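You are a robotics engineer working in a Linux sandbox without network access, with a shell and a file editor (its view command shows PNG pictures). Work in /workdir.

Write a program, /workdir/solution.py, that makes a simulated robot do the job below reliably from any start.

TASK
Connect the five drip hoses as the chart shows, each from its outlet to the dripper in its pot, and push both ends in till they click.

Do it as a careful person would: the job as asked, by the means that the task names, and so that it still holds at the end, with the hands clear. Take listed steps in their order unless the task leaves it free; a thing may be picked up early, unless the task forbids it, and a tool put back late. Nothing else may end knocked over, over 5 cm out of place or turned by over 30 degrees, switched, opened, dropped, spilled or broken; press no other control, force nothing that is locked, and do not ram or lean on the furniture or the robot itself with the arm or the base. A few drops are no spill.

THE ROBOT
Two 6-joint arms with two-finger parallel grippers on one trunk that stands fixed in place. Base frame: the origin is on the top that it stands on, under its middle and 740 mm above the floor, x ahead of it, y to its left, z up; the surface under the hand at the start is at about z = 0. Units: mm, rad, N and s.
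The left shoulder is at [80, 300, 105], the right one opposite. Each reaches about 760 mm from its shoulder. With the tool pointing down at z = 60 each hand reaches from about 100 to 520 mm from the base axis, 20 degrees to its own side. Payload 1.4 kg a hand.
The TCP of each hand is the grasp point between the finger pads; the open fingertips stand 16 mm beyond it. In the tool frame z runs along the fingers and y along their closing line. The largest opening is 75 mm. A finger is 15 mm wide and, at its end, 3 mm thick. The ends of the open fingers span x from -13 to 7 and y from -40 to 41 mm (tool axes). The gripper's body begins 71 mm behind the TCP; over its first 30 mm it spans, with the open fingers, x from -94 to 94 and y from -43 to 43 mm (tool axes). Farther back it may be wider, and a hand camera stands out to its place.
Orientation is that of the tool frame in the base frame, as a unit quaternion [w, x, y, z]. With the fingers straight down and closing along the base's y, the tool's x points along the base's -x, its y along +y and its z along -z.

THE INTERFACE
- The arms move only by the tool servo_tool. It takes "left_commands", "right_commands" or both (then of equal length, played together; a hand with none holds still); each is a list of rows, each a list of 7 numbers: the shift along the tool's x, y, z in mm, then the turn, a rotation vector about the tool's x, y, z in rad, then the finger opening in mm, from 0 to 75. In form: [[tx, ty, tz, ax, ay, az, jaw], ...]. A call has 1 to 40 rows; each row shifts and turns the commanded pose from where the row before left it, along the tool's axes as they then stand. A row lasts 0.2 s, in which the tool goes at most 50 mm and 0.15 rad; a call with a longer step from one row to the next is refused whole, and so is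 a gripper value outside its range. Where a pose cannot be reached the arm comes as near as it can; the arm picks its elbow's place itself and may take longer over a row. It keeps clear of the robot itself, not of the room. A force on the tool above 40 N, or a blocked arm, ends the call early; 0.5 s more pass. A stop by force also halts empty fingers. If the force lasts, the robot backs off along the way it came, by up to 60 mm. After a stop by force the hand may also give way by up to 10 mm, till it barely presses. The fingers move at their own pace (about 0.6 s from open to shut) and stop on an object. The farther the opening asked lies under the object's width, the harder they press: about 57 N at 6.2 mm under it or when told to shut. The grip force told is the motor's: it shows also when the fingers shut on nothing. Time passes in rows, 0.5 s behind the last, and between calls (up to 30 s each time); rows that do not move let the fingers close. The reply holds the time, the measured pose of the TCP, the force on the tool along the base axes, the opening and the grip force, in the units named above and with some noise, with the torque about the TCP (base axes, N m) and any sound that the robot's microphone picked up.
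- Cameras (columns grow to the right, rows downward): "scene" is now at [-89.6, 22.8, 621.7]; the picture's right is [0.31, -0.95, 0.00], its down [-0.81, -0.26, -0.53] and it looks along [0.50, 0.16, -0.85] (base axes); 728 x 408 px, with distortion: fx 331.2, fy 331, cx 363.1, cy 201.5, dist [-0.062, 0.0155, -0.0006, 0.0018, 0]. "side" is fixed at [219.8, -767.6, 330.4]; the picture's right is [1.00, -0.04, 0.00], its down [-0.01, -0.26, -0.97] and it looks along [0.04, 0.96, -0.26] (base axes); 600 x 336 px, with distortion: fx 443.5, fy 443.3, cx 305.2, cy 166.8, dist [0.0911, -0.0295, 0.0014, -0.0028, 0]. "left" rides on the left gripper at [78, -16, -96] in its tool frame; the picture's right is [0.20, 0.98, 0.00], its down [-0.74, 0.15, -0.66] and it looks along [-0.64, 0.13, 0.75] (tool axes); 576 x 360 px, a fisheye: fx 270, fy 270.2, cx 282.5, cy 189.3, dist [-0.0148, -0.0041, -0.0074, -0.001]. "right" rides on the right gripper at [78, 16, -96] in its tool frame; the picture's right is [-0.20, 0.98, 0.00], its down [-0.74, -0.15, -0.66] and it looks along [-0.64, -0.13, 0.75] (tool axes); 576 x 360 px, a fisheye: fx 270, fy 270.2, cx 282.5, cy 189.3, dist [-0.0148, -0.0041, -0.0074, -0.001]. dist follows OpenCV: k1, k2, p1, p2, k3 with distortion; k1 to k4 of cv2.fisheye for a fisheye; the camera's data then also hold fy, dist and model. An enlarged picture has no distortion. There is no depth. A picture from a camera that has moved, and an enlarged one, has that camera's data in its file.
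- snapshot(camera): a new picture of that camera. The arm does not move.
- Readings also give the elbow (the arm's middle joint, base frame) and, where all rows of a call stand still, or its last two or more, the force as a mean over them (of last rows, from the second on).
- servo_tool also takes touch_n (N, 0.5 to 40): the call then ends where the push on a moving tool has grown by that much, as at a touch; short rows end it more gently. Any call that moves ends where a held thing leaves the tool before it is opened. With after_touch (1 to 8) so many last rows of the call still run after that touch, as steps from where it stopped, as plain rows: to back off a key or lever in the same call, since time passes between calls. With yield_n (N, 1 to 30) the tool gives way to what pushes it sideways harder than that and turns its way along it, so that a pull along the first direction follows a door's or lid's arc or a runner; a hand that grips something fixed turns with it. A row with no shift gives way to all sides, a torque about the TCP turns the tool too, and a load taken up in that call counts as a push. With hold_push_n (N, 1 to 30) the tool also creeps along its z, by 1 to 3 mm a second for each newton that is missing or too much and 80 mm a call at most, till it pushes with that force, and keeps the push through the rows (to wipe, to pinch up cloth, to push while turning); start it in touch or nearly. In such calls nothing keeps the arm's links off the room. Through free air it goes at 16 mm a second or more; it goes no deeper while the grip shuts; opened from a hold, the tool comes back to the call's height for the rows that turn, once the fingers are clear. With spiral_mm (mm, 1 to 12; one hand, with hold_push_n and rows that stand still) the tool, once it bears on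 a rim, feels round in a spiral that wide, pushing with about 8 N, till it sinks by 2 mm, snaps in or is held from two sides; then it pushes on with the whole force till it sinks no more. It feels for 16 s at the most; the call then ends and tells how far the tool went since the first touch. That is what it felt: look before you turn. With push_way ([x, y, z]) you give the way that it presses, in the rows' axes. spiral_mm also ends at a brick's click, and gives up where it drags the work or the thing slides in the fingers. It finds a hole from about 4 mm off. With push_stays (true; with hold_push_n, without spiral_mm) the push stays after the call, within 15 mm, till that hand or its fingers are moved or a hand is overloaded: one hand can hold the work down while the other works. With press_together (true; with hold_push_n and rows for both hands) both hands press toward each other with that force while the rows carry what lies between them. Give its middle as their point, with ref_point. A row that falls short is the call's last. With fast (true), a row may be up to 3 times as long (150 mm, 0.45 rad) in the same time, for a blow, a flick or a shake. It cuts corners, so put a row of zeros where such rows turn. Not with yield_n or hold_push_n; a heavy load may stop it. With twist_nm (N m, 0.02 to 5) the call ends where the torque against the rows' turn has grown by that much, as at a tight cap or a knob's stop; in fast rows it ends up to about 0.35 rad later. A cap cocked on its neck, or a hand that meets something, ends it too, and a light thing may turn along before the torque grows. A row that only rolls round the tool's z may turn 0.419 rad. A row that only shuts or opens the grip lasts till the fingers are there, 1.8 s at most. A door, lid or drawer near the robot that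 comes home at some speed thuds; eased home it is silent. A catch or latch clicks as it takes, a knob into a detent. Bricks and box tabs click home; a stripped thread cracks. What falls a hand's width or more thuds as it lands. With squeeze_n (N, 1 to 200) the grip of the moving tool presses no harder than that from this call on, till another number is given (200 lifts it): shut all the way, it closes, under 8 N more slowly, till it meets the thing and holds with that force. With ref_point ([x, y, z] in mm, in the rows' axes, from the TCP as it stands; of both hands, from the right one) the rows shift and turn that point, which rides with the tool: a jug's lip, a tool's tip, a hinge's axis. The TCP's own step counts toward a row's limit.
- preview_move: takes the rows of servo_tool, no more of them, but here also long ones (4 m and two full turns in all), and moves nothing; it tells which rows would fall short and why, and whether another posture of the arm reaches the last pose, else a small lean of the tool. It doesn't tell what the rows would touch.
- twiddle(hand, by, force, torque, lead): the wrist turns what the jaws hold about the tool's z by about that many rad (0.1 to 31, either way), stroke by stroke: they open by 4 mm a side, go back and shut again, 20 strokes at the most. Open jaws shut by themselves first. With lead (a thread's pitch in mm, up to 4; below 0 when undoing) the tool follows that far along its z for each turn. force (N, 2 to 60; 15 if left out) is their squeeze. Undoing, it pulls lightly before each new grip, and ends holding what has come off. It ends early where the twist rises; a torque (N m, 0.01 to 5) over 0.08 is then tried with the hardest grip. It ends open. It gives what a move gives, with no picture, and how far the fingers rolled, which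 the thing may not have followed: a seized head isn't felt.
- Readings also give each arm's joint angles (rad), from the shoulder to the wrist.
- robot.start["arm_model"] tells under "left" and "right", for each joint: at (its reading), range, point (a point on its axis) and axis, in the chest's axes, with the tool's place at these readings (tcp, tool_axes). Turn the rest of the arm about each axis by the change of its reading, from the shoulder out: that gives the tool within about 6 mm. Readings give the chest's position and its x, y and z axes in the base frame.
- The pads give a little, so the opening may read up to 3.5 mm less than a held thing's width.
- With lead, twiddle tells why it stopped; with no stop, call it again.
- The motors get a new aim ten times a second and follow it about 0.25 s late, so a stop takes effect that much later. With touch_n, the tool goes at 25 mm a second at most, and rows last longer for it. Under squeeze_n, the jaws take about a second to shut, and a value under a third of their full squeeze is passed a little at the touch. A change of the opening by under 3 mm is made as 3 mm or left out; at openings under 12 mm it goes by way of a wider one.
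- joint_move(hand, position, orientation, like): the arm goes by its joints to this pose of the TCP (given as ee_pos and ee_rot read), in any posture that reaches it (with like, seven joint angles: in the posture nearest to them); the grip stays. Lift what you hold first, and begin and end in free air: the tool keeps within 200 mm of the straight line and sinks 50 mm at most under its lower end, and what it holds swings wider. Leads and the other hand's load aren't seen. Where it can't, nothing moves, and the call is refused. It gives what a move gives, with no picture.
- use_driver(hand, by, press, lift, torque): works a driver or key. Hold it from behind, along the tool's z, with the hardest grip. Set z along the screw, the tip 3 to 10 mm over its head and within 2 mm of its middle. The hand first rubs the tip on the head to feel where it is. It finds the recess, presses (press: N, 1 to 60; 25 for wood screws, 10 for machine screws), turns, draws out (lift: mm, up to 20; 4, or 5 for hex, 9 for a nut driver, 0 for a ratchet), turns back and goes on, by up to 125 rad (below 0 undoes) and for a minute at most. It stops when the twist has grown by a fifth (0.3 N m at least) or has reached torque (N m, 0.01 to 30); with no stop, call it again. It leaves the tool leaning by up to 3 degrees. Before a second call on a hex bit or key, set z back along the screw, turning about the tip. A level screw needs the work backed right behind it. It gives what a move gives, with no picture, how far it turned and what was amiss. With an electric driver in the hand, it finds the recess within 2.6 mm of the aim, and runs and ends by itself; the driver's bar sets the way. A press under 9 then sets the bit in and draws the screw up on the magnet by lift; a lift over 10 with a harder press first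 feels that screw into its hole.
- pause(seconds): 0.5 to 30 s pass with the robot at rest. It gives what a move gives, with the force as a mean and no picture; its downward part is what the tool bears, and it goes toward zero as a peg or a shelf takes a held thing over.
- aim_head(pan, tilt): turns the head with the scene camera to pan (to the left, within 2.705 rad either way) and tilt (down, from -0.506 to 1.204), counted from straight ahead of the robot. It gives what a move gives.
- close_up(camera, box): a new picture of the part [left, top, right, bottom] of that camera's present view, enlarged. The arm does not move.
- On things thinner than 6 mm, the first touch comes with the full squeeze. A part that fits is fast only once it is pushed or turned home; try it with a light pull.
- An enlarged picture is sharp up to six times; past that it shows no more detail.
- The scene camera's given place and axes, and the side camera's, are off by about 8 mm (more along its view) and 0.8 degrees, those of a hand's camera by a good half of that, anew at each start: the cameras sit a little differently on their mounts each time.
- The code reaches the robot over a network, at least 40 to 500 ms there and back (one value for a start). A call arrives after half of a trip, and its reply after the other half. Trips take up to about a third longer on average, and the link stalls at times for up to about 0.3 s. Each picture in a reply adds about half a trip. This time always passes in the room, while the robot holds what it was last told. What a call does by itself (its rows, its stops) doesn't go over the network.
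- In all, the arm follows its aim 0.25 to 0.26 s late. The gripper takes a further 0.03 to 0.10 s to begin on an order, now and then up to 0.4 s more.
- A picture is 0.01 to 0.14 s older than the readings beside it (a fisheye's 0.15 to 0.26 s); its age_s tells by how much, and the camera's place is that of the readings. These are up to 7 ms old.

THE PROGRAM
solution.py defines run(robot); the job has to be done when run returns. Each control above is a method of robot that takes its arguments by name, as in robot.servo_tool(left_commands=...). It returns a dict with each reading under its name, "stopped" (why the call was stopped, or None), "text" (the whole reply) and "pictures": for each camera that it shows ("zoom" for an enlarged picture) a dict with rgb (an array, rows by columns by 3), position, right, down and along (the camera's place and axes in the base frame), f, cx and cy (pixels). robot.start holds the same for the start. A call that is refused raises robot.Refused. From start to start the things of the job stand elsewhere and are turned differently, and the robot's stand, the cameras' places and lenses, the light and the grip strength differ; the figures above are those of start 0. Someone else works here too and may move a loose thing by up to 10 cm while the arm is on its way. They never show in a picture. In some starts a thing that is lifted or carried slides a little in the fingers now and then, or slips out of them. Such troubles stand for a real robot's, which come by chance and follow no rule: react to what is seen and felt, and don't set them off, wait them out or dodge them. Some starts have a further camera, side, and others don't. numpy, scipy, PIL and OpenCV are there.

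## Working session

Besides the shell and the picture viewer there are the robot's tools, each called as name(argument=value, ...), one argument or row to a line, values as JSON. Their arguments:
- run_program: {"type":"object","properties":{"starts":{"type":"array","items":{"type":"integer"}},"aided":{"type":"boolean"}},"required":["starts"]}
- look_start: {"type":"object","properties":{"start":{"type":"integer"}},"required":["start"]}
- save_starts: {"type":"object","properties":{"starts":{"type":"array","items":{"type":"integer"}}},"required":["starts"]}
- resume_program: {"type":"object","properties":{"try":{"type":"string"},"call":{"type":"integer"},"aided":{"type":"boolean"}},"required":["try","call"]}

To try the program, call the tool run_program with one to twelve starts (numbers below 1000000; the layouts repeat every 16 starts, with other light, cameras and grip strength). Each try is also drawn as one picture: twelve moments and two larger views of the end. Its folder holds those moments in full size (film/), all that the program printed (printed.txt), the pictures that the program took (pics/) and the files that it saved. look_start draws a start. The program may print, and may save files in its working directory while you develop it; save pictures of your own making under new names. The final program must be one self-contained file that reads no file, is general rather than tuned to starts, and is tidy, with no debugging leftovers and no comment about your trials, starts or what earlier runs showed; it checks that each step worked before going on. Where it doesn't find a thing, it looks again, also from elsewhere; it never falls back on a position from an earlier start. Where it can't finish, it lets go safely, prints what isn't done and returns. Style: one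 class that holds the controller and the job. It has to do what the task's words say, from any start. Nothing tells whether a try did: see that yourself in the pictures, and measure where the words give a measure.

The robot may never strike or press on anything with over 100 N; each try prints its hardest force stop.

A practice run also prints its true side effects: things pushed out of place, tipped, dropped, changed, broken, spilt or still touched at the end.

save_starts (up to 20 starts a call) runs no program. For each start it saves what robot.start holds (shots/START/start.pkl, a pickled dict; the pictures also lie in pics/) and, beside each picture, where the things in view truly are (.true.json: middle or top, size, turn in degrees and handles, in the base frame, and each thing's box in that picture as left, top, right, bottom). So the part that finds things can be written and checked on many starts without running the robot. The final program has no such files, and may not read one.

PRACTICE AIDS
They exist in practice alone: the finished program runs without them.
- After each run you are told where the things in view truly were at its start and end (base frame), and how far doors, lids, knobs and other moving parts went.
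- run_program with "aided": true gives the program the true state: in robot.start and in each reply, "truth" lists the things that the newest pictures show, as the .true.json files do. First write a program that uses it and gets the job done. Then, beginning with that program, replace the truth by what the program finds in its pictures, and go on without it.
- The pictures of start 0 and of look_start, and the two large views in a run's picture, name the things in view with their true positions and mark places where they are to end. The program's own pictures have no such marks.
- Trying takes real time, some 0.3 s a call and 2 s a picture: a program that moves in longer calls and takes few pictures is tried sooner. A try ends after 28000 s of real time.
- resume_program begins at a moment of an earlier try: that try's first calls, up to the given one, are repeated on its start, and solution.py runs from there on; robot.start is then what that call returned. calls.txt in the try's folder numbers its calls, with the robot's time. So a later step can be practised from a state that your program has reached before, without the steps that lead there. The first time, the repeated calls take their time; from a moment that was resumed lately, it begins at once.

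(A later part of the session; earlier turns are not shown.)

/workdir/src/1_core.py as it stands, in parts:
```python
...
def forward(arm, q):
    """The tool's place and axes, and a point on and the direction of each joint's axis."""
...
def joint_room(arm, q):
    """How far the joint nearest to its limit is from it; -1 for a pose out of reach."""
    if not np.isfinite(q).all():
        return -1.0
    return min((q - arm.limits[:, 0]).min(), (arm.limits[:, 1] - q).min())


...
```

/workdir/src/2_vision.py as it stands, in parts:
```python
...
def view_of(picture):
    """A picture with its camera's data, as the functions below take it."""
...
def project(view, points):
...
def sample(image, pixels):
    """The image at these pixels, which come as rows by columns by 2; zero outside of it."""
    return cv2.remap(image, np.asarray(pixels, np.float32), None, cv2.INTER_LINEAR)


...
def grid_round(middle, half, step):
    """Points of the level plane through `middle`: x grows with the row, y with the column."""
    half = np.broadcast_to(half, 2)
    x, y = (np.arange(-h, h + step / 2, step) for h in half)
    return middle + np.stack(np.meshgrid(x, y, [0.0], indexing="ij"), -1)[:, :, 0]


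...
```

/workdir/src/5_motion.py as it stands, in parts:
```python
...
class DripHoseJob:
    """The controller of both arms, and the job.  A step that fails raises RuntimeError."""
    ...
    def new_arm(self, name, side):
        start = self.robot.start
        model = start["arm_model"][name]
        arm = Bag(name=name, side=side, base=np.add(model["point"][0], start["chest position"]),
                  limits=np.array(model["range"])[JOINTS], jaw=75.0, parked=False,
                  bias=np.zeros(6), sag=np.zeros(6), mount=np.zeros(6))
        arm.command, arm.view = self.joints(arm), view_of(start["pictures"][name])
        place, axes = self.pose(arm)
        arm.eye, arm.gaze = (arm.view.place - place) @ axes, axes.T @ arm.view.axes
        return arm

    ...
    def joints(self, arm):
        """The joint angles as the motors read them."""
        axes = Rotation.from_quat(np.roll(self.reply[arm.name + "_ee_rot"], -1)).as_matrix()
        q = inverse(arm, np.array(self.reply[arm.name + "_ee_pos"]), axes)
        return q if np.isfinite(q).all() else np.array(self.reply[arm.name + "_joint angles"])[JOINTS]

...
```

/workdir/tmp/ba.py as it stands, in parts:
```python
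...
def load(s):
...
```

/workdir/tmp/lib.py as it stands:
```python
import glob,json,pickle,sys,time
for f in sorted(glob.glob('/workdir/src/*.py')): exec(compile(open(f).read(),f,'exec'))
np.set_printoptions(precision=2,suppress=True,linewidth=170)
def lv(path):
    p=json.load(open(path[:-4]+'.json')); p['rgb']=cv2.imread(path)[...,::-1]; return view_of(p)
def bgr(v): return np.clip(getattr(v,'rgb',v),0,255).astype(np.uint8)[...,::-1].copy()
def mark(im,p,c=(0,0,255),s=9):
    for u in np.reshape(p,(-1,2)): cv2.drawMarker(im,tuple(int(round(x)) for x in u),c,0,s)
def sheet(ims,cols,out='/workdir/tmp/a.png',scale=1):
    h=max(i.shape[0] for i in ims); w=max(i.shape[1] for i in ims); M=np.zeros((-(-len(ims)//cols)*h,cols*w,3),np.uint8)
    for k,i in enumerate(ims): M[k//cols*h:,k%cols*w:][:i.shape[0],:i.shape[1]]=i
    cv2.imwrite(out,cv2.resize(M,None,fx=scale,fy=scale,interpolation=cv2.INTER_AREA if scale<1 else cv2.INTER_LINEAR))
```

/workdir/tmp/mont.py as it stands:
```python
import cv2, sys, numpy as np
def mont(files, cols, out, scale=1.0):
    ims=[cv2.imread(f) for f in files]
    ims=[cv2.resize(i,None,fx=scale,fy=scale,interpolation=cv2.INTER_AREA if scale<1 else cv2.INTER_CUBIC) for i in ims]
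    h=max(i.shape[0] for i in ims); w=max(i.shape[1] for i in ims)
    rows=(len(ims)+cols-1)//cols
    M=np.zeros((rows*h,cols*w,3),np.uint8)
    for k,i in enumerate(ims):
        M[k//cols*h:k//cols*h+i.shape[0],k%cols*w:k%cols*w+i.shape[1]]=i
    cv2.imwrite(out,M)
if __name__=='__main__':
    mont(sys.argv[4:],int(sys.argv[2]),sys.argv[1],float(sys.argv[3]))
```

View /workdir/runs/019_start4/film.png

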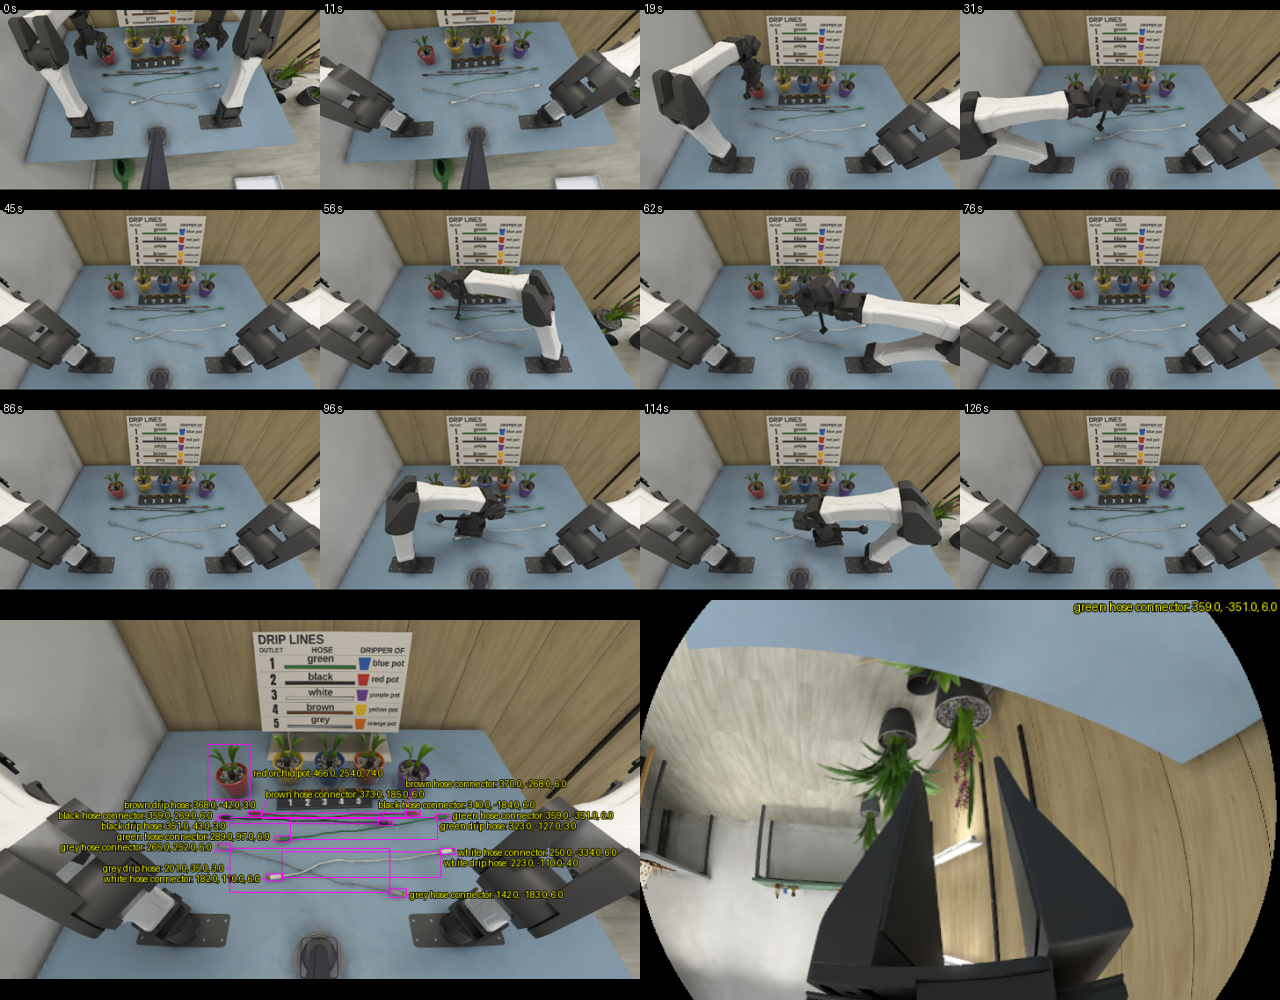

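run_program(
  starts=[17,18,35,53,71,90,109,126],
  aided=true,
)

```text
start 17: the program ran to its end; ended at 112 s after 70 calls; force stops 0; side effects: none; picture: runs/020_start17/film.png
truly, at the start (base frame, mm): green drip hose middle [296.0, -71.0, 3.0]; green hose connector middle [284.0, 155.0, 6.0], turned -178.0 degrees; green hose connector middle [307.0, -297.0, 6.0], turned -178.0 degrees; black drip hose middle [379.0, -10.0, 6.0]; black hose connector middle [405.0, 208.0, 6.0], turned 175.0 degrees; black hose connector middle [369.0, -221.0, 7.0], turned -39.0 degrees; white drip hose middle [263.0, 47.0, 3.0]; white hose connector middle [232.0, 271.0, 6.0], turned -173.0 degrees; white hose connector middle [283.0, -179.0, 6.0], turned 178.0 degrees; brown drip hose middle [343.0, -79.0, 3.0]; brown hose connector middle [323.0, 146.0, 6.0], turned -178.0 degrees; brown hose connector middle [363.0, -305.0, 6.0], turned 176.0 degrees; grey drip hose middle [199.0, -7.0, 3.0]; grey hose connector middle [140.0, 211.0, 6.0], turned -165.0 degrees; grey hose connector middle [258.0, -226.0, 6.0], turned -165.0 degrees; red orchid pot middle [489.0, 232.0, 74.0], turned -72.0 degrees
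truly, at the end (base frame, mm): green drip hose middle [296.0, -71.0, 3.0]; green hose connector middle [284.0, 155.0, 6.0], turned -178.0 degrees; green hose connector middle [307.0, -297.0, 6.0], turned -178.0 degrees; black drip hose middle [379.0, -10.0, 6.0]; black hose connector middle [405.0, 208.0, 6.0], turned 175.0 degrees; black hose connector middle [369.0, -221.0, 7.0], turned -39.0 degrees; white drip hose middle [263.0, 47.0, 3.0]; white hose connector middle [232.0, 271.0, 6.0], turned -173.0 degrees; white hose connector middle [283.0, -179.0, 6.0], turned 178.0 degrees; brown drip hose middle [343.0, -79.0, 3.0]; brown hose connector middle [323.0, 146.0, 6.0], turned -178.0 degrees; brown hose connector middle [363.0, -305.0, 6.0], turned 176.0 degrees; grey drip hose middle [199.0, -7.0, 3.0]; grey hose connector middle [140.0, 211.0, 6.0], turned -165.0 degrees; grey hose connector middle [258.0, -226.0, 6.0], turned -165.0 degrees; purple orchid pot middle [508.0, -277.0, 74.0], turned -85.0 degrees

start 18: the program ran to its end; ended at 123 s after 70 calls; force stops 0; side effects: none; picture: runs/020_start18/film.png
truly, at the start (base frame, mm): green drip hose middle [273.0, -61.0, 3.0]; green hose connector middle [276.0, 165.0, 6.0], turned -173.0 degrees; green hose connector middle [289.0, -287.0, 6.0], turned -174.0 degrees; black drip hose middle [292.0, 36.0, 3.0]; black hose connector middle [256.0, 257.0, 6.0], turned -177.0 degrees; black hose connector middle [328.0, -186.0, 6.0], turned -172.0 degrees; white drip hose middle [229.0, -59.0, 3.0]; white hose connector middle [200.0, 164.0, 6.0], turned -174.0 degrees; white hose connector middle [248.0, -283.0, 6.0], turned -172.0 degrees; brown drip hose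 middle [232.0, 95.0, 4.0]; brown hose connector middle [252.0, 320.0, 6.0], turned 174.0 degrees; brown hose connector middle [201.0, -128.0, 6.0], turned 177.0 degrees; grey drip hose middle [120.0, 84.0, 3.0]; grey hose connector middle [183.0, 301.0, 6.0], turned 163.0 degrees; grey hose connector middle [57.0, -134.0, 6.0], turned 163.0 degrees; red orchid pot middle [387.0, 339.0, 74.0], turned -90.0 degrees
truly, at the end (base frame, mm): green drip hose middle [273.0, -61.0, 3.0]; green hose connector middle [276.0, 165.0, 6.0], turned -173.0 degrees; green hose connector middle [289.0, -287.0, 6.0], turned -174.0 degrees; black drip hose middle [292.0, 36.0, 3.0]; black hose connector middle [256.0, 257.0, 6.0], turned -177.0 degrees; black hose connector middle [328.0, -186.0, 6.0], turned -172.0 degrees; white drip hose middle [229.0, -59.0, 3.0]; white hose connector middle [200.0, 164.0, 6.0], turned -174.0 degrees; white hose connector middle [248.0, -283.0, 6.0], turned -172.0 degrees; brown drip hose middle [232.0, 95.0, 4.0]; brown hose connector middle [252.0, 320.0, 6.0], turned 174.0 degrees; brown hose connector middle [201.0, -128.0, 6.0], turned 177.0 degrees; grey drip hose middle [120.0, 84.0, 3.0]; grey hose connector middle [183.0, 301.0, 6.0], turned 163.0 degrees; grey hose connector middle [57.0, -134.0, 6.0], turned 163.0 degrees; red orchid pot middle [387.0, 339.0, 74.0], turned -90.0 degrees

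start 35: the program ran to its end; ended at 44 s after 27 calls; force stops 0; side effects: none; picture: runs/020_start35/film.png
truly, at the start (base frame, mm): green drip hose middle [276.0, -13.0, 3.0]; green hose connector middle [278.0, 213.0, 6.0], turned 179.0 degrees; green hose connector middle [273.0, -240.0, 6.0], turned -103.0 degrees; black drip hose middle [356.0, -48.0, 3.0]; black hose connector middle [352.0, 179.0, 6.0], turned -180.0 degrees; black hose connector middle [360.0, -274.0, 6.0], turned -180.0 degrees; white drip hose middle [264.0, -146.0, 3.0]; white hose connector middle [214.0, 75.0, 6.0], turned -166.0 degrees; white hose connector middle [316.0, -367.0, 6.0], turned -166.0 degrees; brown drip hose middle [300.0, -97.0, 4.0]; brown hose connector middle [318.0, 128.0, 6.0], turned 176.0 degrees; brown hose connector middle [281.0, -323.0, 6.0], turned -171.0 degrees; grey drip hose middle [217.0, -169.0, 3.0]; grey hose connector middle [177.0, 54.0, 6.0], turned -170.0 degrees; grey hose connector middle [257.0, -392.0, 6.0], turned -170.0 degrees; purple orchid pot middle [473.0, -339.0, 74.0], turned -101.0 degrees
truly, at the end (base frame, mm): green drip hose middle [276.0, -13.0, 3.0]; green hose connector middle [278.0, 213.0, 6.0], turned 179.0 degrees; green hose connector middle [273.0, -240.0, 6.0], turned -103.0 degrees; black drip hose middle [356.0, -48.0, 3.0]; black hose connector middle [352.0, 179.0, 6.0], turned -180.0 degrees; black hose connector middle [360.0, -274.0, 6.0], turned -180.0 degrees; white drip hose middle [264.0, -146.0, 3.0]; white hose connector middle [214.0, 75.0, 6.0], turned -166.0 degrees; white hose connector middle [316.0, -367.0, 6.0], turned -166.0 degrees; brown drip hose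 middle [300.0, -97.0, 4.0]; brown hose connector middle [318.0, 128.0, 6.0], turned 176.0 degrees; brown hose connector middle [281.0, -323.0, 6.0], turned -171.0 degrees; grey drip hose middle [217.0, -169.0, 3.0]; grey hose connector middle [177.0, 54.0, 6.0], turned -170.0 degrees; grey hose connector middle [257.0, -392.0, 6.0], turned -170.0 degrees; purple orchid pot middle [473.0, -339.0, 74.0], turned -101.0 degrees
^^^^^^^^^^^^^^^^^^
  File "solution.py", line 458, in command
    raise RuntimeError(f"the {arm.name} arm stopped: {self.reply['stopped']}")
RuntimeError: the left arm stopped: stopped in row 28 (left hand): the arm was blocked (hand on something outside); the commanded pose is now the measured one

start 53: the program ran to its end; ended at 116 s after 70 calls; force stops 0; side effects: none; picture: runs/020_start53/film.png
truly, at the start (base frame, mm): green drip hose middle [331.0, -76.0, 3.0]; green hose connector middle [293.0, 147.0, 6.0], turned -89.0 degrees; green hose connector middle [369.0, -299.0, 6.0], turned -169.0 degrees; black drip hose middle [343.0, 46.0, 3.0]; black hose connector middle [352.0, 272.0, 6.0], turned 179.0 degrees; black hose connector middle [333.0, -180.0, 6.0], turned -168.0 degrees; white drip hose middle [172.0, -40.0, 3.0]; white hose connector middle [146.0, 185.0, 6.0], turned -174.0 degrees; white hose connector middle [198.0, -265.0, 6.0], turned -174.0 degrees; brown drip hose middle [290.0, 28.0, 3.0]; brown hose connector middle [319.0, 253.0, 6.0], turned 172.0 degrees; brown hose connector middle [261.0, -196.0, 6.0], turned 172.0 degrees; grey drip hose middle [246.0, -145.0, 3.0]; grey hose connector middle [225.0, 80.0, 6.0], turned -175.0 degrees; grey hose connector middle [267.0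, -371.0, 6.0], turned -176.0 degrees; purple orchid pot middle [459.0, -275.0, 74.0], turned -100.0 degrees
truly, at the end (base frame, mm): green drip hose middle [331.0, -76.0, 3.0]; green hose connector middle [293.0, 147.0, 6.0], turned -89.0 degrees; green hose connector middle [369.0, -299.0, 6.0], turned -169.0 degrees; black drip hose middle [343.0, 46.0, 3.0]; black hose connector middle [352.0, 272.0, 6.0], turned 179.0 degrees; black hose connector middle [333.0, -180.0, 6.0], turned -168.0 degrees; white drip hose middle [172.0, -40.0, 3.0]; white hose connector middle [146.0, 185.0, 6.0], turned -174.0 degrees; white hose connector middle [198.0, -265.0, 6.0], turned -174.0 degrees; brown drip hose middle [290.0, 28.0, 3.0]; brown hose connector middle [319.0, 253.0, 6.0], turned 172.0 degrees; brown hose connector middle [261.0, -196.0, 6.0], turned 172.0 degrees; grey drip hose middle [246.0, -145.0, 3.0]; grey hose connector middle [225.0, 80.0, 6.0], turned -175.0 degrees; grey hose connector middle [267.0, -371.0, 6.0], turned -176.0 degrees; purple orchid pot middle [459.0, -275.0, 74.0], turned -100.0 degrees

start 71: the program ran to its end; ended at 16 s after 11 calls; force stops 0; side effects: none; picture: runs/020_start71/film.png
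truly, at the start (base frame, mm): green drip hose middle [323.0, -153.0, 4.0]; green hose connector middle [359.0, 69.0, 6.0], turned 172.0 degrees; green hose connector middle [296.0, -378.0, 6.0], turned 178.0 degrees; black drip hose middle [367.0, -79.0, 3.0]; black hose connector middle [371.0, 148.0, 6.0], turned 179.0 degrees; black hose connector middle [363.0, -305.0, 6.0], turned 178.0 degrees; white drip hose middle [187.0, -165.0, 3.0]; white hose connector middle [173.0, 61.0, 6.0], turned -177.0 degrees; white hose connector middle [201.0, -391.0, 6.0], turned -177.0 degrees; brown drip hose middle [331.0, -48.0, 3.0]; brown hose connector middle [331.0, 179.0, 6.0], turned 178.0 degrees; brown hose connector middle [328.0, -274.0, 6.0], turned 177.0 degrees; grey drip hose middle [206.0, -46.0, 3.0]; grey hose connector middle [190.0, 180.0, 6.0], turned -177.0 degrees; grey hose connector middle [221.0, -272.0, 6.0], turned -176.0 degrees; purple orchid pot middle [437.0, -327.0, 74.0], turned -82.0 degrees
truly, at the end (base frame, mm): green drip hose middle [323.0, -153.0, 4.0]; green hose connector middle [359.0, 69.0, 6.0], turned 172.0 degrees; green hose connector middle [296.0, -378.0, 6.0], turned 178.0 degrees; black drip hose middle [367.0, -79.0, 3.0]; black hose connector middle [371.0, 148.0, 6.0], turned 179.0 degrees; black hose connector middle [363.0, -305.0, 6.0], turned 178.0 degrees; white drip hose middle [187.0, -165.0, 3.0]; white hose connector middle [173.0, 61.0, 6.0], turned -177.0 degrees; white hose connector middle [201.0, -391.0, 6.0], turned -177.0 degrees; brown drip hose middle [331.0, -48.0, 3.0]; brown hose connector middle [331.0, 179.0, 6.0], turned 178.0 degrees; brown hose connector middle [328.0, -274.0,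 6.0], turned 177.0 degrees; grey drip hose middle [206.0, -46.0, 3.0]; grey hose connector middle [190.0, 180.0, 6.0], turned -177.0 degrees; grey hose connector middle [221.0, -272.0, 6.0], turned -176.0 degrees; purple orchid pot middle [437.0, -327.0, 74.0], turned -82.0 degrees
      ^^^^^^^^^^^^^^^^^^^^^^^^^^^^^^^^^^^^^^^^^
  File "solution.py", line 458, in command
    raise RuntimeError(f"the {arm.name} arm stopped: {self.reply['stopped']}")
RuntimeError: the left arm stopped: stopped in row 5 (left hand): the arm was blocked; the commanded pose is now the measured one

start 90: the program ran to its end; ended at 110 s after 70 calls; force stops 0; side effects: none; picture: runs/020_start90/film.png
truly, at the start (base frame, mm): green drip hose middle [225.0, -73.0, 4.0]; green hose connector middle [233.0, 153.0, 6.0], turned 176.0 degrees; green hose connector middle [196.0, -296.0, 6.0], turned 177.0 degrees; black drip hose middle [263.0, 34.0, 3.0]; black hose connector middle [250.0, 260.0, 6.0], turned -177.0 degrees; black hose connector middle [275.0, -192.0, 6.0], turned -177.0 degrees; white drip hose middle [124.0, 115.0, 3.0]; white hose connector middle [98.0, -110.0, 6.0], turned 173.0 degrees; brown drip hose middle [194.0, 53.0, 4.0]; brown hose connector middle [194.0, 280.0, 6.0], turned -179.0 degrees; brown hose connector middle [193.0, -173.0, 6.0], turned -168.0 degrees; grey drip hose middle [199.0, -104.0, 3.0]; grey hose connector middle [143.0, 115.0, 6.0], turned -164.0 degrees; grey hose connector middle [254.0, -324.0, 6.0], turned -165.0 degrees; red orchid pot middle [333.0, 309.0, 74.0], turned -73.0 degrees; purple orchid pot middle [370.0, -225.0, 74.0], turned -76.0 degrees
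truly, at the end (base frame, mm): green drip hose middle [225.0, -73.0, 4.0]; green hose connector middle [233.0, 153.0, 6.0], turned 176.0 degrees; green hose connector middle [196.0, -296.0, 6.0], turned 177.0 degrees; black drip hose middle [263.0, 34.0, 3.0]; black hose connector middle [250.0, 260.0, 6.0], turned -177.0 degrees; black hose connector middle [275.0, -192.0, 6.0], turned -177.0 degrees; white drip hose middle [124.0, 115.0, 3.0]; white hose connector middle [149.0, 340.0, 6.0], turned 173.0 degrees; white hose connector middle [98.0, -110.0, 6.0], turned 173.0 degrees; brown drip hose middle [194.0, 53.0, 4.0]; brown hose connector middle [194.0, 280.0, 6.0], turned -179.0 degrees; brown hose connector middle [193.0, -173.0, 6.0], turned -168.0 degrees; grey drip hose middle [199.0, -104.0, 3.0]; grey hose connector middle [143.0, 115.0, 6.0], turned -164.0 degrees; grey hose connector middle [254.0, -324.0, 6.0], turned -165.0 degrees; red orchid pot middle [333.0, 309.0, 74.0], turned -73.0 degrees

start 109: the program ran to its end; ended at 121 s after 70 calls; force stops 0; side effects: none; picture: runs/020_start109/film.png
truly, at the start (base frame, mm): green drip hose middle [206.0, -104.0, 3.0]; green hose connector middle [174.0, 120.0, 6.0], turned -168.0 degrees; green hose connector middle [242.0, -327.0, 6.0], turned -169.0 degrees; black drip hose middle [302.0, 18.0, 3.0]; black hose connector middle [306.0, 245.0, 6.0], turned 178.0 degrees; black hose connector middle [299.0, -208.0, 6.0], turned 178.0 degrees; white drip hose middle [155.0, -162.0, 3.0]; white hose connector middle [108.0, 59.0, 6.0], turned -169.0 degrees; white hose connector middle [201.0, -384.0, 6.0], turned -169.0 degrees; brown drip hose middle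 [242.0, 21.0, 3.0]; brown hose connector middle [243.0, 246.0, 6.0], turned 173.0 degrees; brown hose connector middle [285.0, -198.0, 6.0], turned -163.0 degrees; grey drip hose middle [205.0, -41.0, 4.0]; grey hose connector middle [214.0, 185.0, 6.0], turned -178.0 degrees; grey hose connector middle [203.0, -266.0, 6.0], turned -171.0 degrees; purple orchid pot middle [407.0, -272.0, 74.0], turned -95.0 degrees
truly, at the end (base frame, mm): green drip hose middle [206.0, -104.0, 3.0]; green hose connector middle [174.0, 120.0, 6.0], turned -168.0 degrees; green hose connector middle [242.0, -327.0, 6.0], turned -169.0 degrees; black drip hose middle [302.0, 18.0, 3.0]; black hose connector middle [306.0, 245.0, 6.0], turned 178.0 degrees; black hose connector middle [299.0, -208.0, 6.0], turned 178.0 degrees; white drip hose middle [155.0, -162.0, 3.0]; white hose connector middle [108.0, 59.0, 6.0], turned -169.0 degrees; white hose connector middle [201.0, -384.0, 6.0], turned -169.0 degrees; brown drip hose middle [242.0, 21.0, 3.0]; brown hose connector middle [243.0, 246.0, 6.0], turned 173.0 degrees; brown hose connector middle [285.0, -198.0, 6.0], turned -163.0 degrees; grey drip hose middle [205.0, -41.0, 4.0]; grey hose connector middle [214.0, 185.0, 6.0], turned -178.0 degrees; grey hose connector middle [203.0, -266.0, 6.0], turned -171.0 degrees; purple orchid pot middle [407.0, -272.0, 74.0], turned -95.0 degrees

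start 126: the program ran to its end; ended at 125 s after 70 calls; force stops 0; side effects: none; picture: runs/020_start126/film.png
truly, at the start (base frame, mm): green drip hose middle [244.0, 72.0, 5.0]; green hose connector middle [231.0, 294.0, 6.0], turned -173.0 degrees; green hose connector middle [270.0, -149.0, 6.0], turned -175.0 degrees; black drip hose middle [371.0, -48.0, 3.0]; black hose connector middle [334.0, 176.0, 6.0], turned -171.0 degrees; black hose connector middle [409.0, -271.0, 6.0], turned -171.0 degrees; white drip hose middle [253.0, -54.0, 3.0]; white hose connector middle [258.0, 171.0, 6.0], turned -175.0 degrees; white hose connector middle [249.0, -279.0, 6.0], turned -178.0 degrees; brown drip hose middle [310.0, 78.0, 3.0]; brown hose connector middle [288.0, 303.0, 6.0], turned -175.0 degrees; brown hose connector middle [331.0, -148.0, 6.0], turned -175.0 degrees; grey drip hose middle [225.0, 16.0, 3.0]; grey hose connector middle [221.0, 243.0, 6.0], turned -179.0 degrees; grey hose connector middle [230.0, -210.0, 6.0], turned -179.0 degrees; red orchid pot middle [453.0, 278.0, 74.0], turned -101.0 degrees
truly, at the end (base frame, mm): green drip hose middle [244.0, 72.0, 5.0]; green hose connector middle [231.0, 294.0, 6.0], turned -173.0 degrees; green hose connector middle [270.0, -149.0, 6.0], turned -175.0 degrees; black drip hose middle [371.0, -48.0, 3.0]; black hose connector middle [334.0, 176.0, 6.0], turned -171.0 degrees; black hose connector middle [409.0, -271.0, 6.0], turned -171.0 degrees; white drip hose middle [253.0, -54.0, 3.0]; white hose connector middle [258.0, 171.0, 6.0], turned -175.0 degrees; white hose connector middle [249.0, -279.0, 6.0], turned -178.0 degrees; brown drip hose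 middle [310.0, 78.0, 3.0]; brown hose connector middle [288.0, 303.0, 6.0], turned -175.0 degrees; brown hose connector middle [331.0, -148.0, 6.0], turned -175.0 degrees; grey drip hose middle [225.0, 16.0, 3.0]; grey hose connector middle [221.0, 243.0, 6.0], turned -179.0 degrees; grey hose connector middle [230.0, -210.0, 6.0], turned -179.0 degrees; red orchid pot middle [453.0, 278.0, 74.0], turned -101.0 degrees
```

```bash
cd /workdir && for s in 35 71; do grep -v "^  *\^\|~~" runs/020_start$s/log.txt | cut -c1-200| head -24; tail -3 runs/020_start$s/calls.txt | cut -c1-300; done; grep -h adjust -A2 runs/020_*/log.txt | cut -c1-150; ls runs/020_start35/film; python3 tmp/mont.py tmp/a.png 2 0.9 $(ls runs/020_start35/film/*|tail -2) $(ls runs/020_start71/film/*|tail -2)
```

```text
[27 37] !! servo_tool stopped in row 28 (left hand): the arm was blocked (hand on something outside); the commanded pose is now the measured one None
[27 44] Traceback (most recent call last):
  File "solution.py", line 717, in run
    g.survey()
  File "solution.py", line 578, in survey
    self.calibrate(digits, front, back)
  File "solution.py", line 618, in calibrate
    self.park(arm)
  File "solution.py", line 499, in park
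    self.travel(arm, inverse(arm, place, axes))
  File "solution.py", line 493, in travel
    self.follow(arm, [start - raised, goal - raised, goal] if raised.any() else [goal], **how)
  File "solution.py", line 463, in follow
    self.command(arm, [q + FRICTION * np.tanh((q - last) / 0.005)
                       for q, last in zip(path, before)], **how)
  File "solution.py", line 458, in command
    raise RuntimeError(f"the {arm.name} arm stopped: {self.reply['stopped']}")
RuntimeError: the left arm stopped: stopped in row 28 (left hand): the arm was blocked (hand on something outside); the commanded pose is now the measured one

25 37.1 s servo_tool
26 37.4 s snapshot
27 43.8 s servo_tool
[11 12] !! servo_tool stopped in row 5 (left hand): the arm was blocked; the commanded pose is now the measured one None
[11 16] Traceback (most recent call last):
  File "solution.py", line 717, in run
    g.survey()
  File "solution.py", line 578, in survey
    self.calibrate(digits, front, back)
  File "solution.py", line 611, in calibrate
    fingers.append(self.sight_fingers(arm))
  File "solution.py", line 624, in sight_fingers
    self.travel(arm, inverse(arm, np.array([x, arm.side * y, 115.0]),
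                             plugging(arm.side * heading * DEG, 5 * DEG)), jaw=75, rest=1)
  File "solution.py", line 493, in travel
    self.follow(arm, [start - raised, goal - raised, goal] if raised.any() else [goal], **how)
  File "solution.py", line 463, in follow
    self.command(arm, [q + FRICTION * np.tanh((q - last) / 0.005)
                       for q, last in zip(path, before)], **how)
  File "solution.py", line 458, in command
    raise RuntimeError(f"the {arm.name} arm stopped: {self.reply['stopped']}")
RuntimeError: the left arm stopped: stopped in row 5 (left hand): the arm was blocked; the commanded pose is now the measured one

9 13.1 s close_up
10 13.7 s close_up
11 15.7 s servo_tool
[46 74] adjust 7.4s head [ 1.5 -8.6  9.9] [-0.5 -0.3 -0.5] manifold [376.1 -12.    0. ]
[46 74] left [-1.6  0.4 -0.1  0.3 -0.7  0.5] [ 0.   1.5  0.4  4.4 -8.   0. ] [ 2.1 -2.   7.9] [-0.2 -0.1 -0.1]
[46 74] right [ 1.3  0.6 -0.9 -2.4  1.  -0.5] [ 0.   1.4  0.2  7.8 -1.2  0. ] [  0.5   1.5 -10.8] [-0.1  0.2 -0.4]
--
[46 76] adjust 8.0s head [ 2.7 -2.6  3.6] [-0.9  0.  -0.8] manifold [421.4  27.5   0. ]
[46 76] left [-0.4  1.1 -0.7  2.   0.6 -0.3] [ 0.  -0.7  2.6  2.3 -1.4  0. ] [ 5.8  3.  -8.8] [-0.   0.6  0.1]
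[46 76] right [-0.   0.5 -0.4  1.  -1.1  0.3] [ 0.   1.9  0.7  7.5 -1.6  0. ] [ 2.3 -0.2 -1.3] [ 0.3  0.5 -0.1]
--
[46 68] adjust 7.9s head [3.2 0.9 1. ] [-0.9  0.2  0.5] manifold [415.  -14.8   0. ]
[46 68] left [ 0.6  0.6  0.2  2.4  1.3 -4.7] [ 0.  -0.6  0.6  7.8 -7.9  0. ] [ 1.2  4.4 -3.2] [0.6 0.2 0.3]
[46 68] right [ 0.1  0.5  0.7  1.7 -0.2 -2.4] [ 0.  -0.6 -0.2  6.9 -6.6  0. ] [-2.8  1.2 -1.2] [-0.3 -0.  -0.4]
--
[46 74] adjust 8.5s head [ 0.  -2.6 -4.9] [-0.8 -1.1 -1.5] manifold [319.8  90.5   0. ]
[46 74] left [-1.6  0.9  0.7  1.3  1.  -2.3] [ 0.   1.4  1.2  5.3 -0.9  0. ] [  4.3   1.9 -12.5] [-0.3  0.3  0.1]
[46 74] right [ 2.8  0.6  0.3 -2.8  1.7 -0.7] [ 0.   0.9 -1.5  7.1  4.3  0. ] [-0.8  0.9  1.3] [ 0.1  0.4 -0.1]
--
[46 71] adjust 8.0s head [ 1.6 -4.  10.6] [-1.1 -0.2 -1.2] manifold [437.6 -40.1   0. ]
[46 71] left [-1.4 -0.   0.1 -1.1 -2.9 -0.6] [ 0.   2.7 -0.1  6.3 -3.3  0. ] [ 0.3 -0.9 10.9] [ 0.2 -0.4 -0.1]
[46 71] right [ 0.5  1.1 -1.3 -0.8  1.5 -0.6] [ 0.  -0.7  2.1  3.7  4.1  0. ] [-0.2 -4.6  0.8] [0.5 0.2 0.2]
--
[46 63] adjust 8.7s head [-5.7 -7.6 18.5] [-0.4 -1.5 -1.6] manifold [326.5  42.2   0. ]
[46 63] left [-3.   0.4 -0.3  2.  -2.1  0.6] [0.  2.4 2.7 1.1 4.2 0. ] [-0.9  1.9 -4.1] [ 0.2  0.4 -0. ]
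[46 63] right [ 1.8 -0.1 -0.3 -2.9 -0.4  2.5] [ 0.   4.4 -1.   2.4  9.8  0. ] [-2.4  2.  -4.6] [-0.2  0.  -0.1]
00_0s.png
01_5s.png
02_11s.png
03_11s.png
04_12s.png
05_19s.png
06_25s.png
07_31s.png
08_37s.png
09_37s.png
10_44s.png
11_44s.png
```

View /workdir/tmp/a.png

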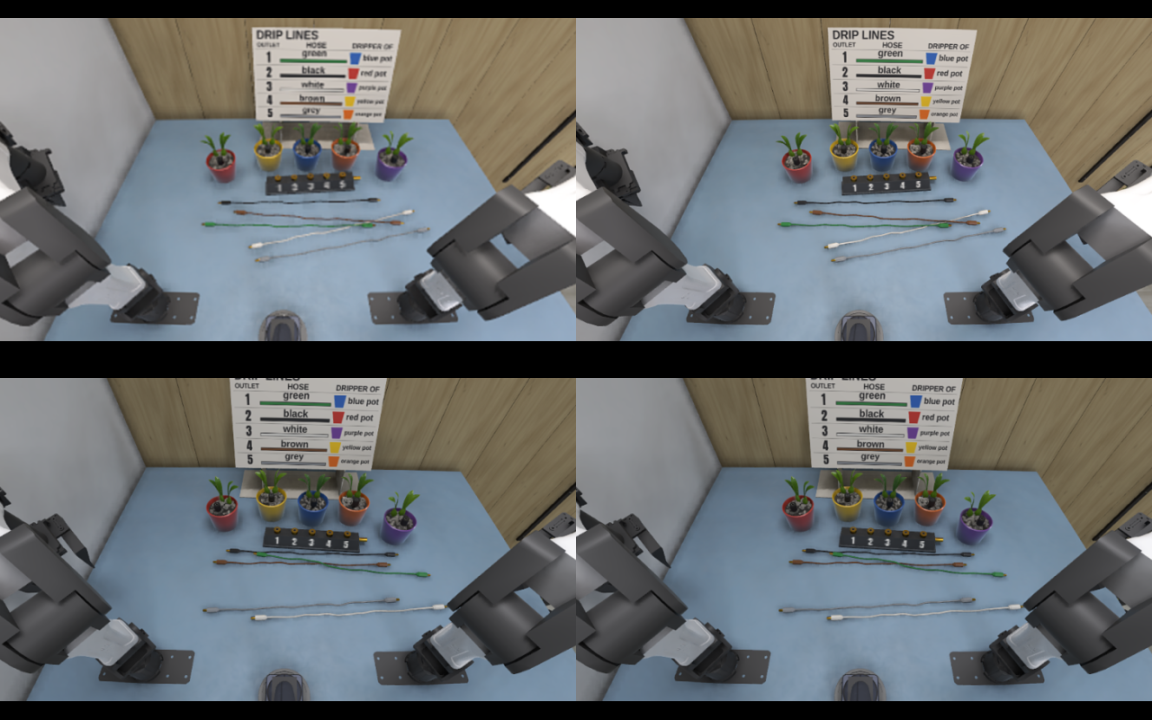

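```bash
cd /workdir && cat > tmp/t.py <<'EOF'
exec(open('/workdir/tmp/lib.py').read())
ims=[]
for k in range(16):
    st=pickle.load(open(f'shots/{k}/start.pkl','rb')); v=view_of(st['pictures']['scene'])
    g=grid_round(np.array([350,100,0.]),(400,800),4.0)[::-1,::-1]
    im=bgr(sample(v.rgb,project(v,g)))
    for y in (400,500,600,700): c=int((900-y)/4); im[:,c]=(0,0,255) if y!=500 else (0,255,255)
    cv2.putText(im,str(k),(5,20),0,.7,(0,255,0),2); ims.append(im)
sheet(ims,4,scale=.85)
EOF
python3 tmp/t.py
```

```text
(no output)
```

View /workdir/tmp/a.png

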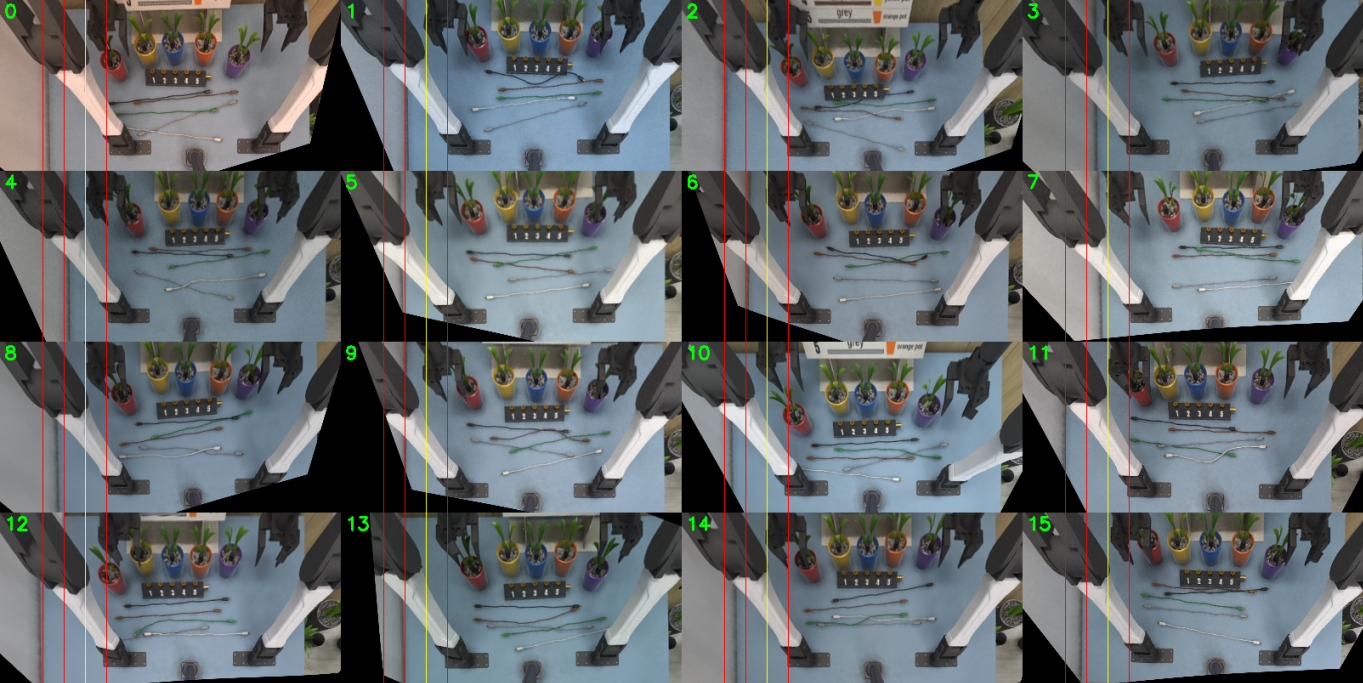

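```bash
cd /workdir && cat > tmp/t.py <<'EOF'
exec(open('/workdir/tmp/lib.py').read())
class R_: pass
st=pickle.load(open(f'shots/0/start.pkl','rb')); r=R_(); r.start=st; g=DripHoseJob(r); arm=g.arms[0]
print(arm.limits.T, arm.base, g.joints(arm))
for q in ([-0.5,-0.2,1.4,1.4,1.57,0],[-0.6,-0.3,1.5,1.5,1.57,0],[-0.3,-0.3,1.3,1.5,1.57,0],[-0.4,-0.4,1.3,1.8,1.57,0]):
    p,R,P,D=forward(arm,np.array(q)); print(q,p,R[:,2],P[2],P[3],P[4],D[4],joint_room(arm,np.array(q)))
for k in (0,5,12):
    st=pickle.load(open(f'shots/{k}/start.pkl','rb')); print(st['pictures']['scene']['position'],st['left_ee_pos'],st['right_ee_pos'],st['chest position'])
EOF
python3 tmp/t.py; python3 tmp/mont.py tmp/a.png 2 1 start0/pics/000_side.png runs/020_start17/pics/000_scene.png
```

```text
[[-2.58 -1.54  0.03 -1.54  0.03 -2.06]
 [ 3.02  2.06  3.05  1.54  3.11  2.06]] [ 60. 300.  64.] [0.01 0.44 1.33 1.39 1.56 0.01]
[-0.5, -0.2, 1.4, 1.4, 1.57, 0] [288.53 424.69 279.85] [ 0.45  0.25 -0.86] [ 31.52 284.44 363.74] [212.84 383.5  508.44] [246.32 401.79 445.03] [0.75 0.41 0.52] 0.13589000000000007
[-0.6, -0.3, 1.5, 1.5, 1.57, 0] [234.64 419.32 265.86] [ 0.35  0.24 -0.9 ] [ 12.12 267.24 357.21] [182.64 383.9  501.91] [208.74 401.76 435.01] [0.75 0.51 0.43] 0.03588999999999998
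[-0.3, -0.3, 1.3, 1.5, 1.57, 0] [274.31 366.15 321.22] [ 0.57  0.18 -0.8 ] [  4.57 282.85 357.21] [170.56 334.2  540.07] [212.87 347.29 480.79] [0.77 0.24 0.6 ] 0.03588999999999998
[-0.4, -0.4, 1.3, 1.8, 1.57, 0] [184.15 352.35 311.4 ] [ 0.39  0.17 -0.9 ] [-16.27 267.75 348.16] [126.14 327.96 547.45] [155.27 340.28 480.55] [0.83 0.35 0.43] -0.26411000000000007
[-89.6  22.8 621.7] [397.3, 295.8, 115.0] [397.8, -295.3, 121.1] [-0.0, -0.0, 104.9]
[-81.5 -19.  629.2] [396.3, 295.6, 113.0] [395.9, -295.6, 119.6] [-0.0, 0.0, 105.0]
[-74.8   4.9 635.3] [386.9, 221.0, 133.2] [395.4, -295.2, 120.5] [-0.1, -0.0, 104.9]
```

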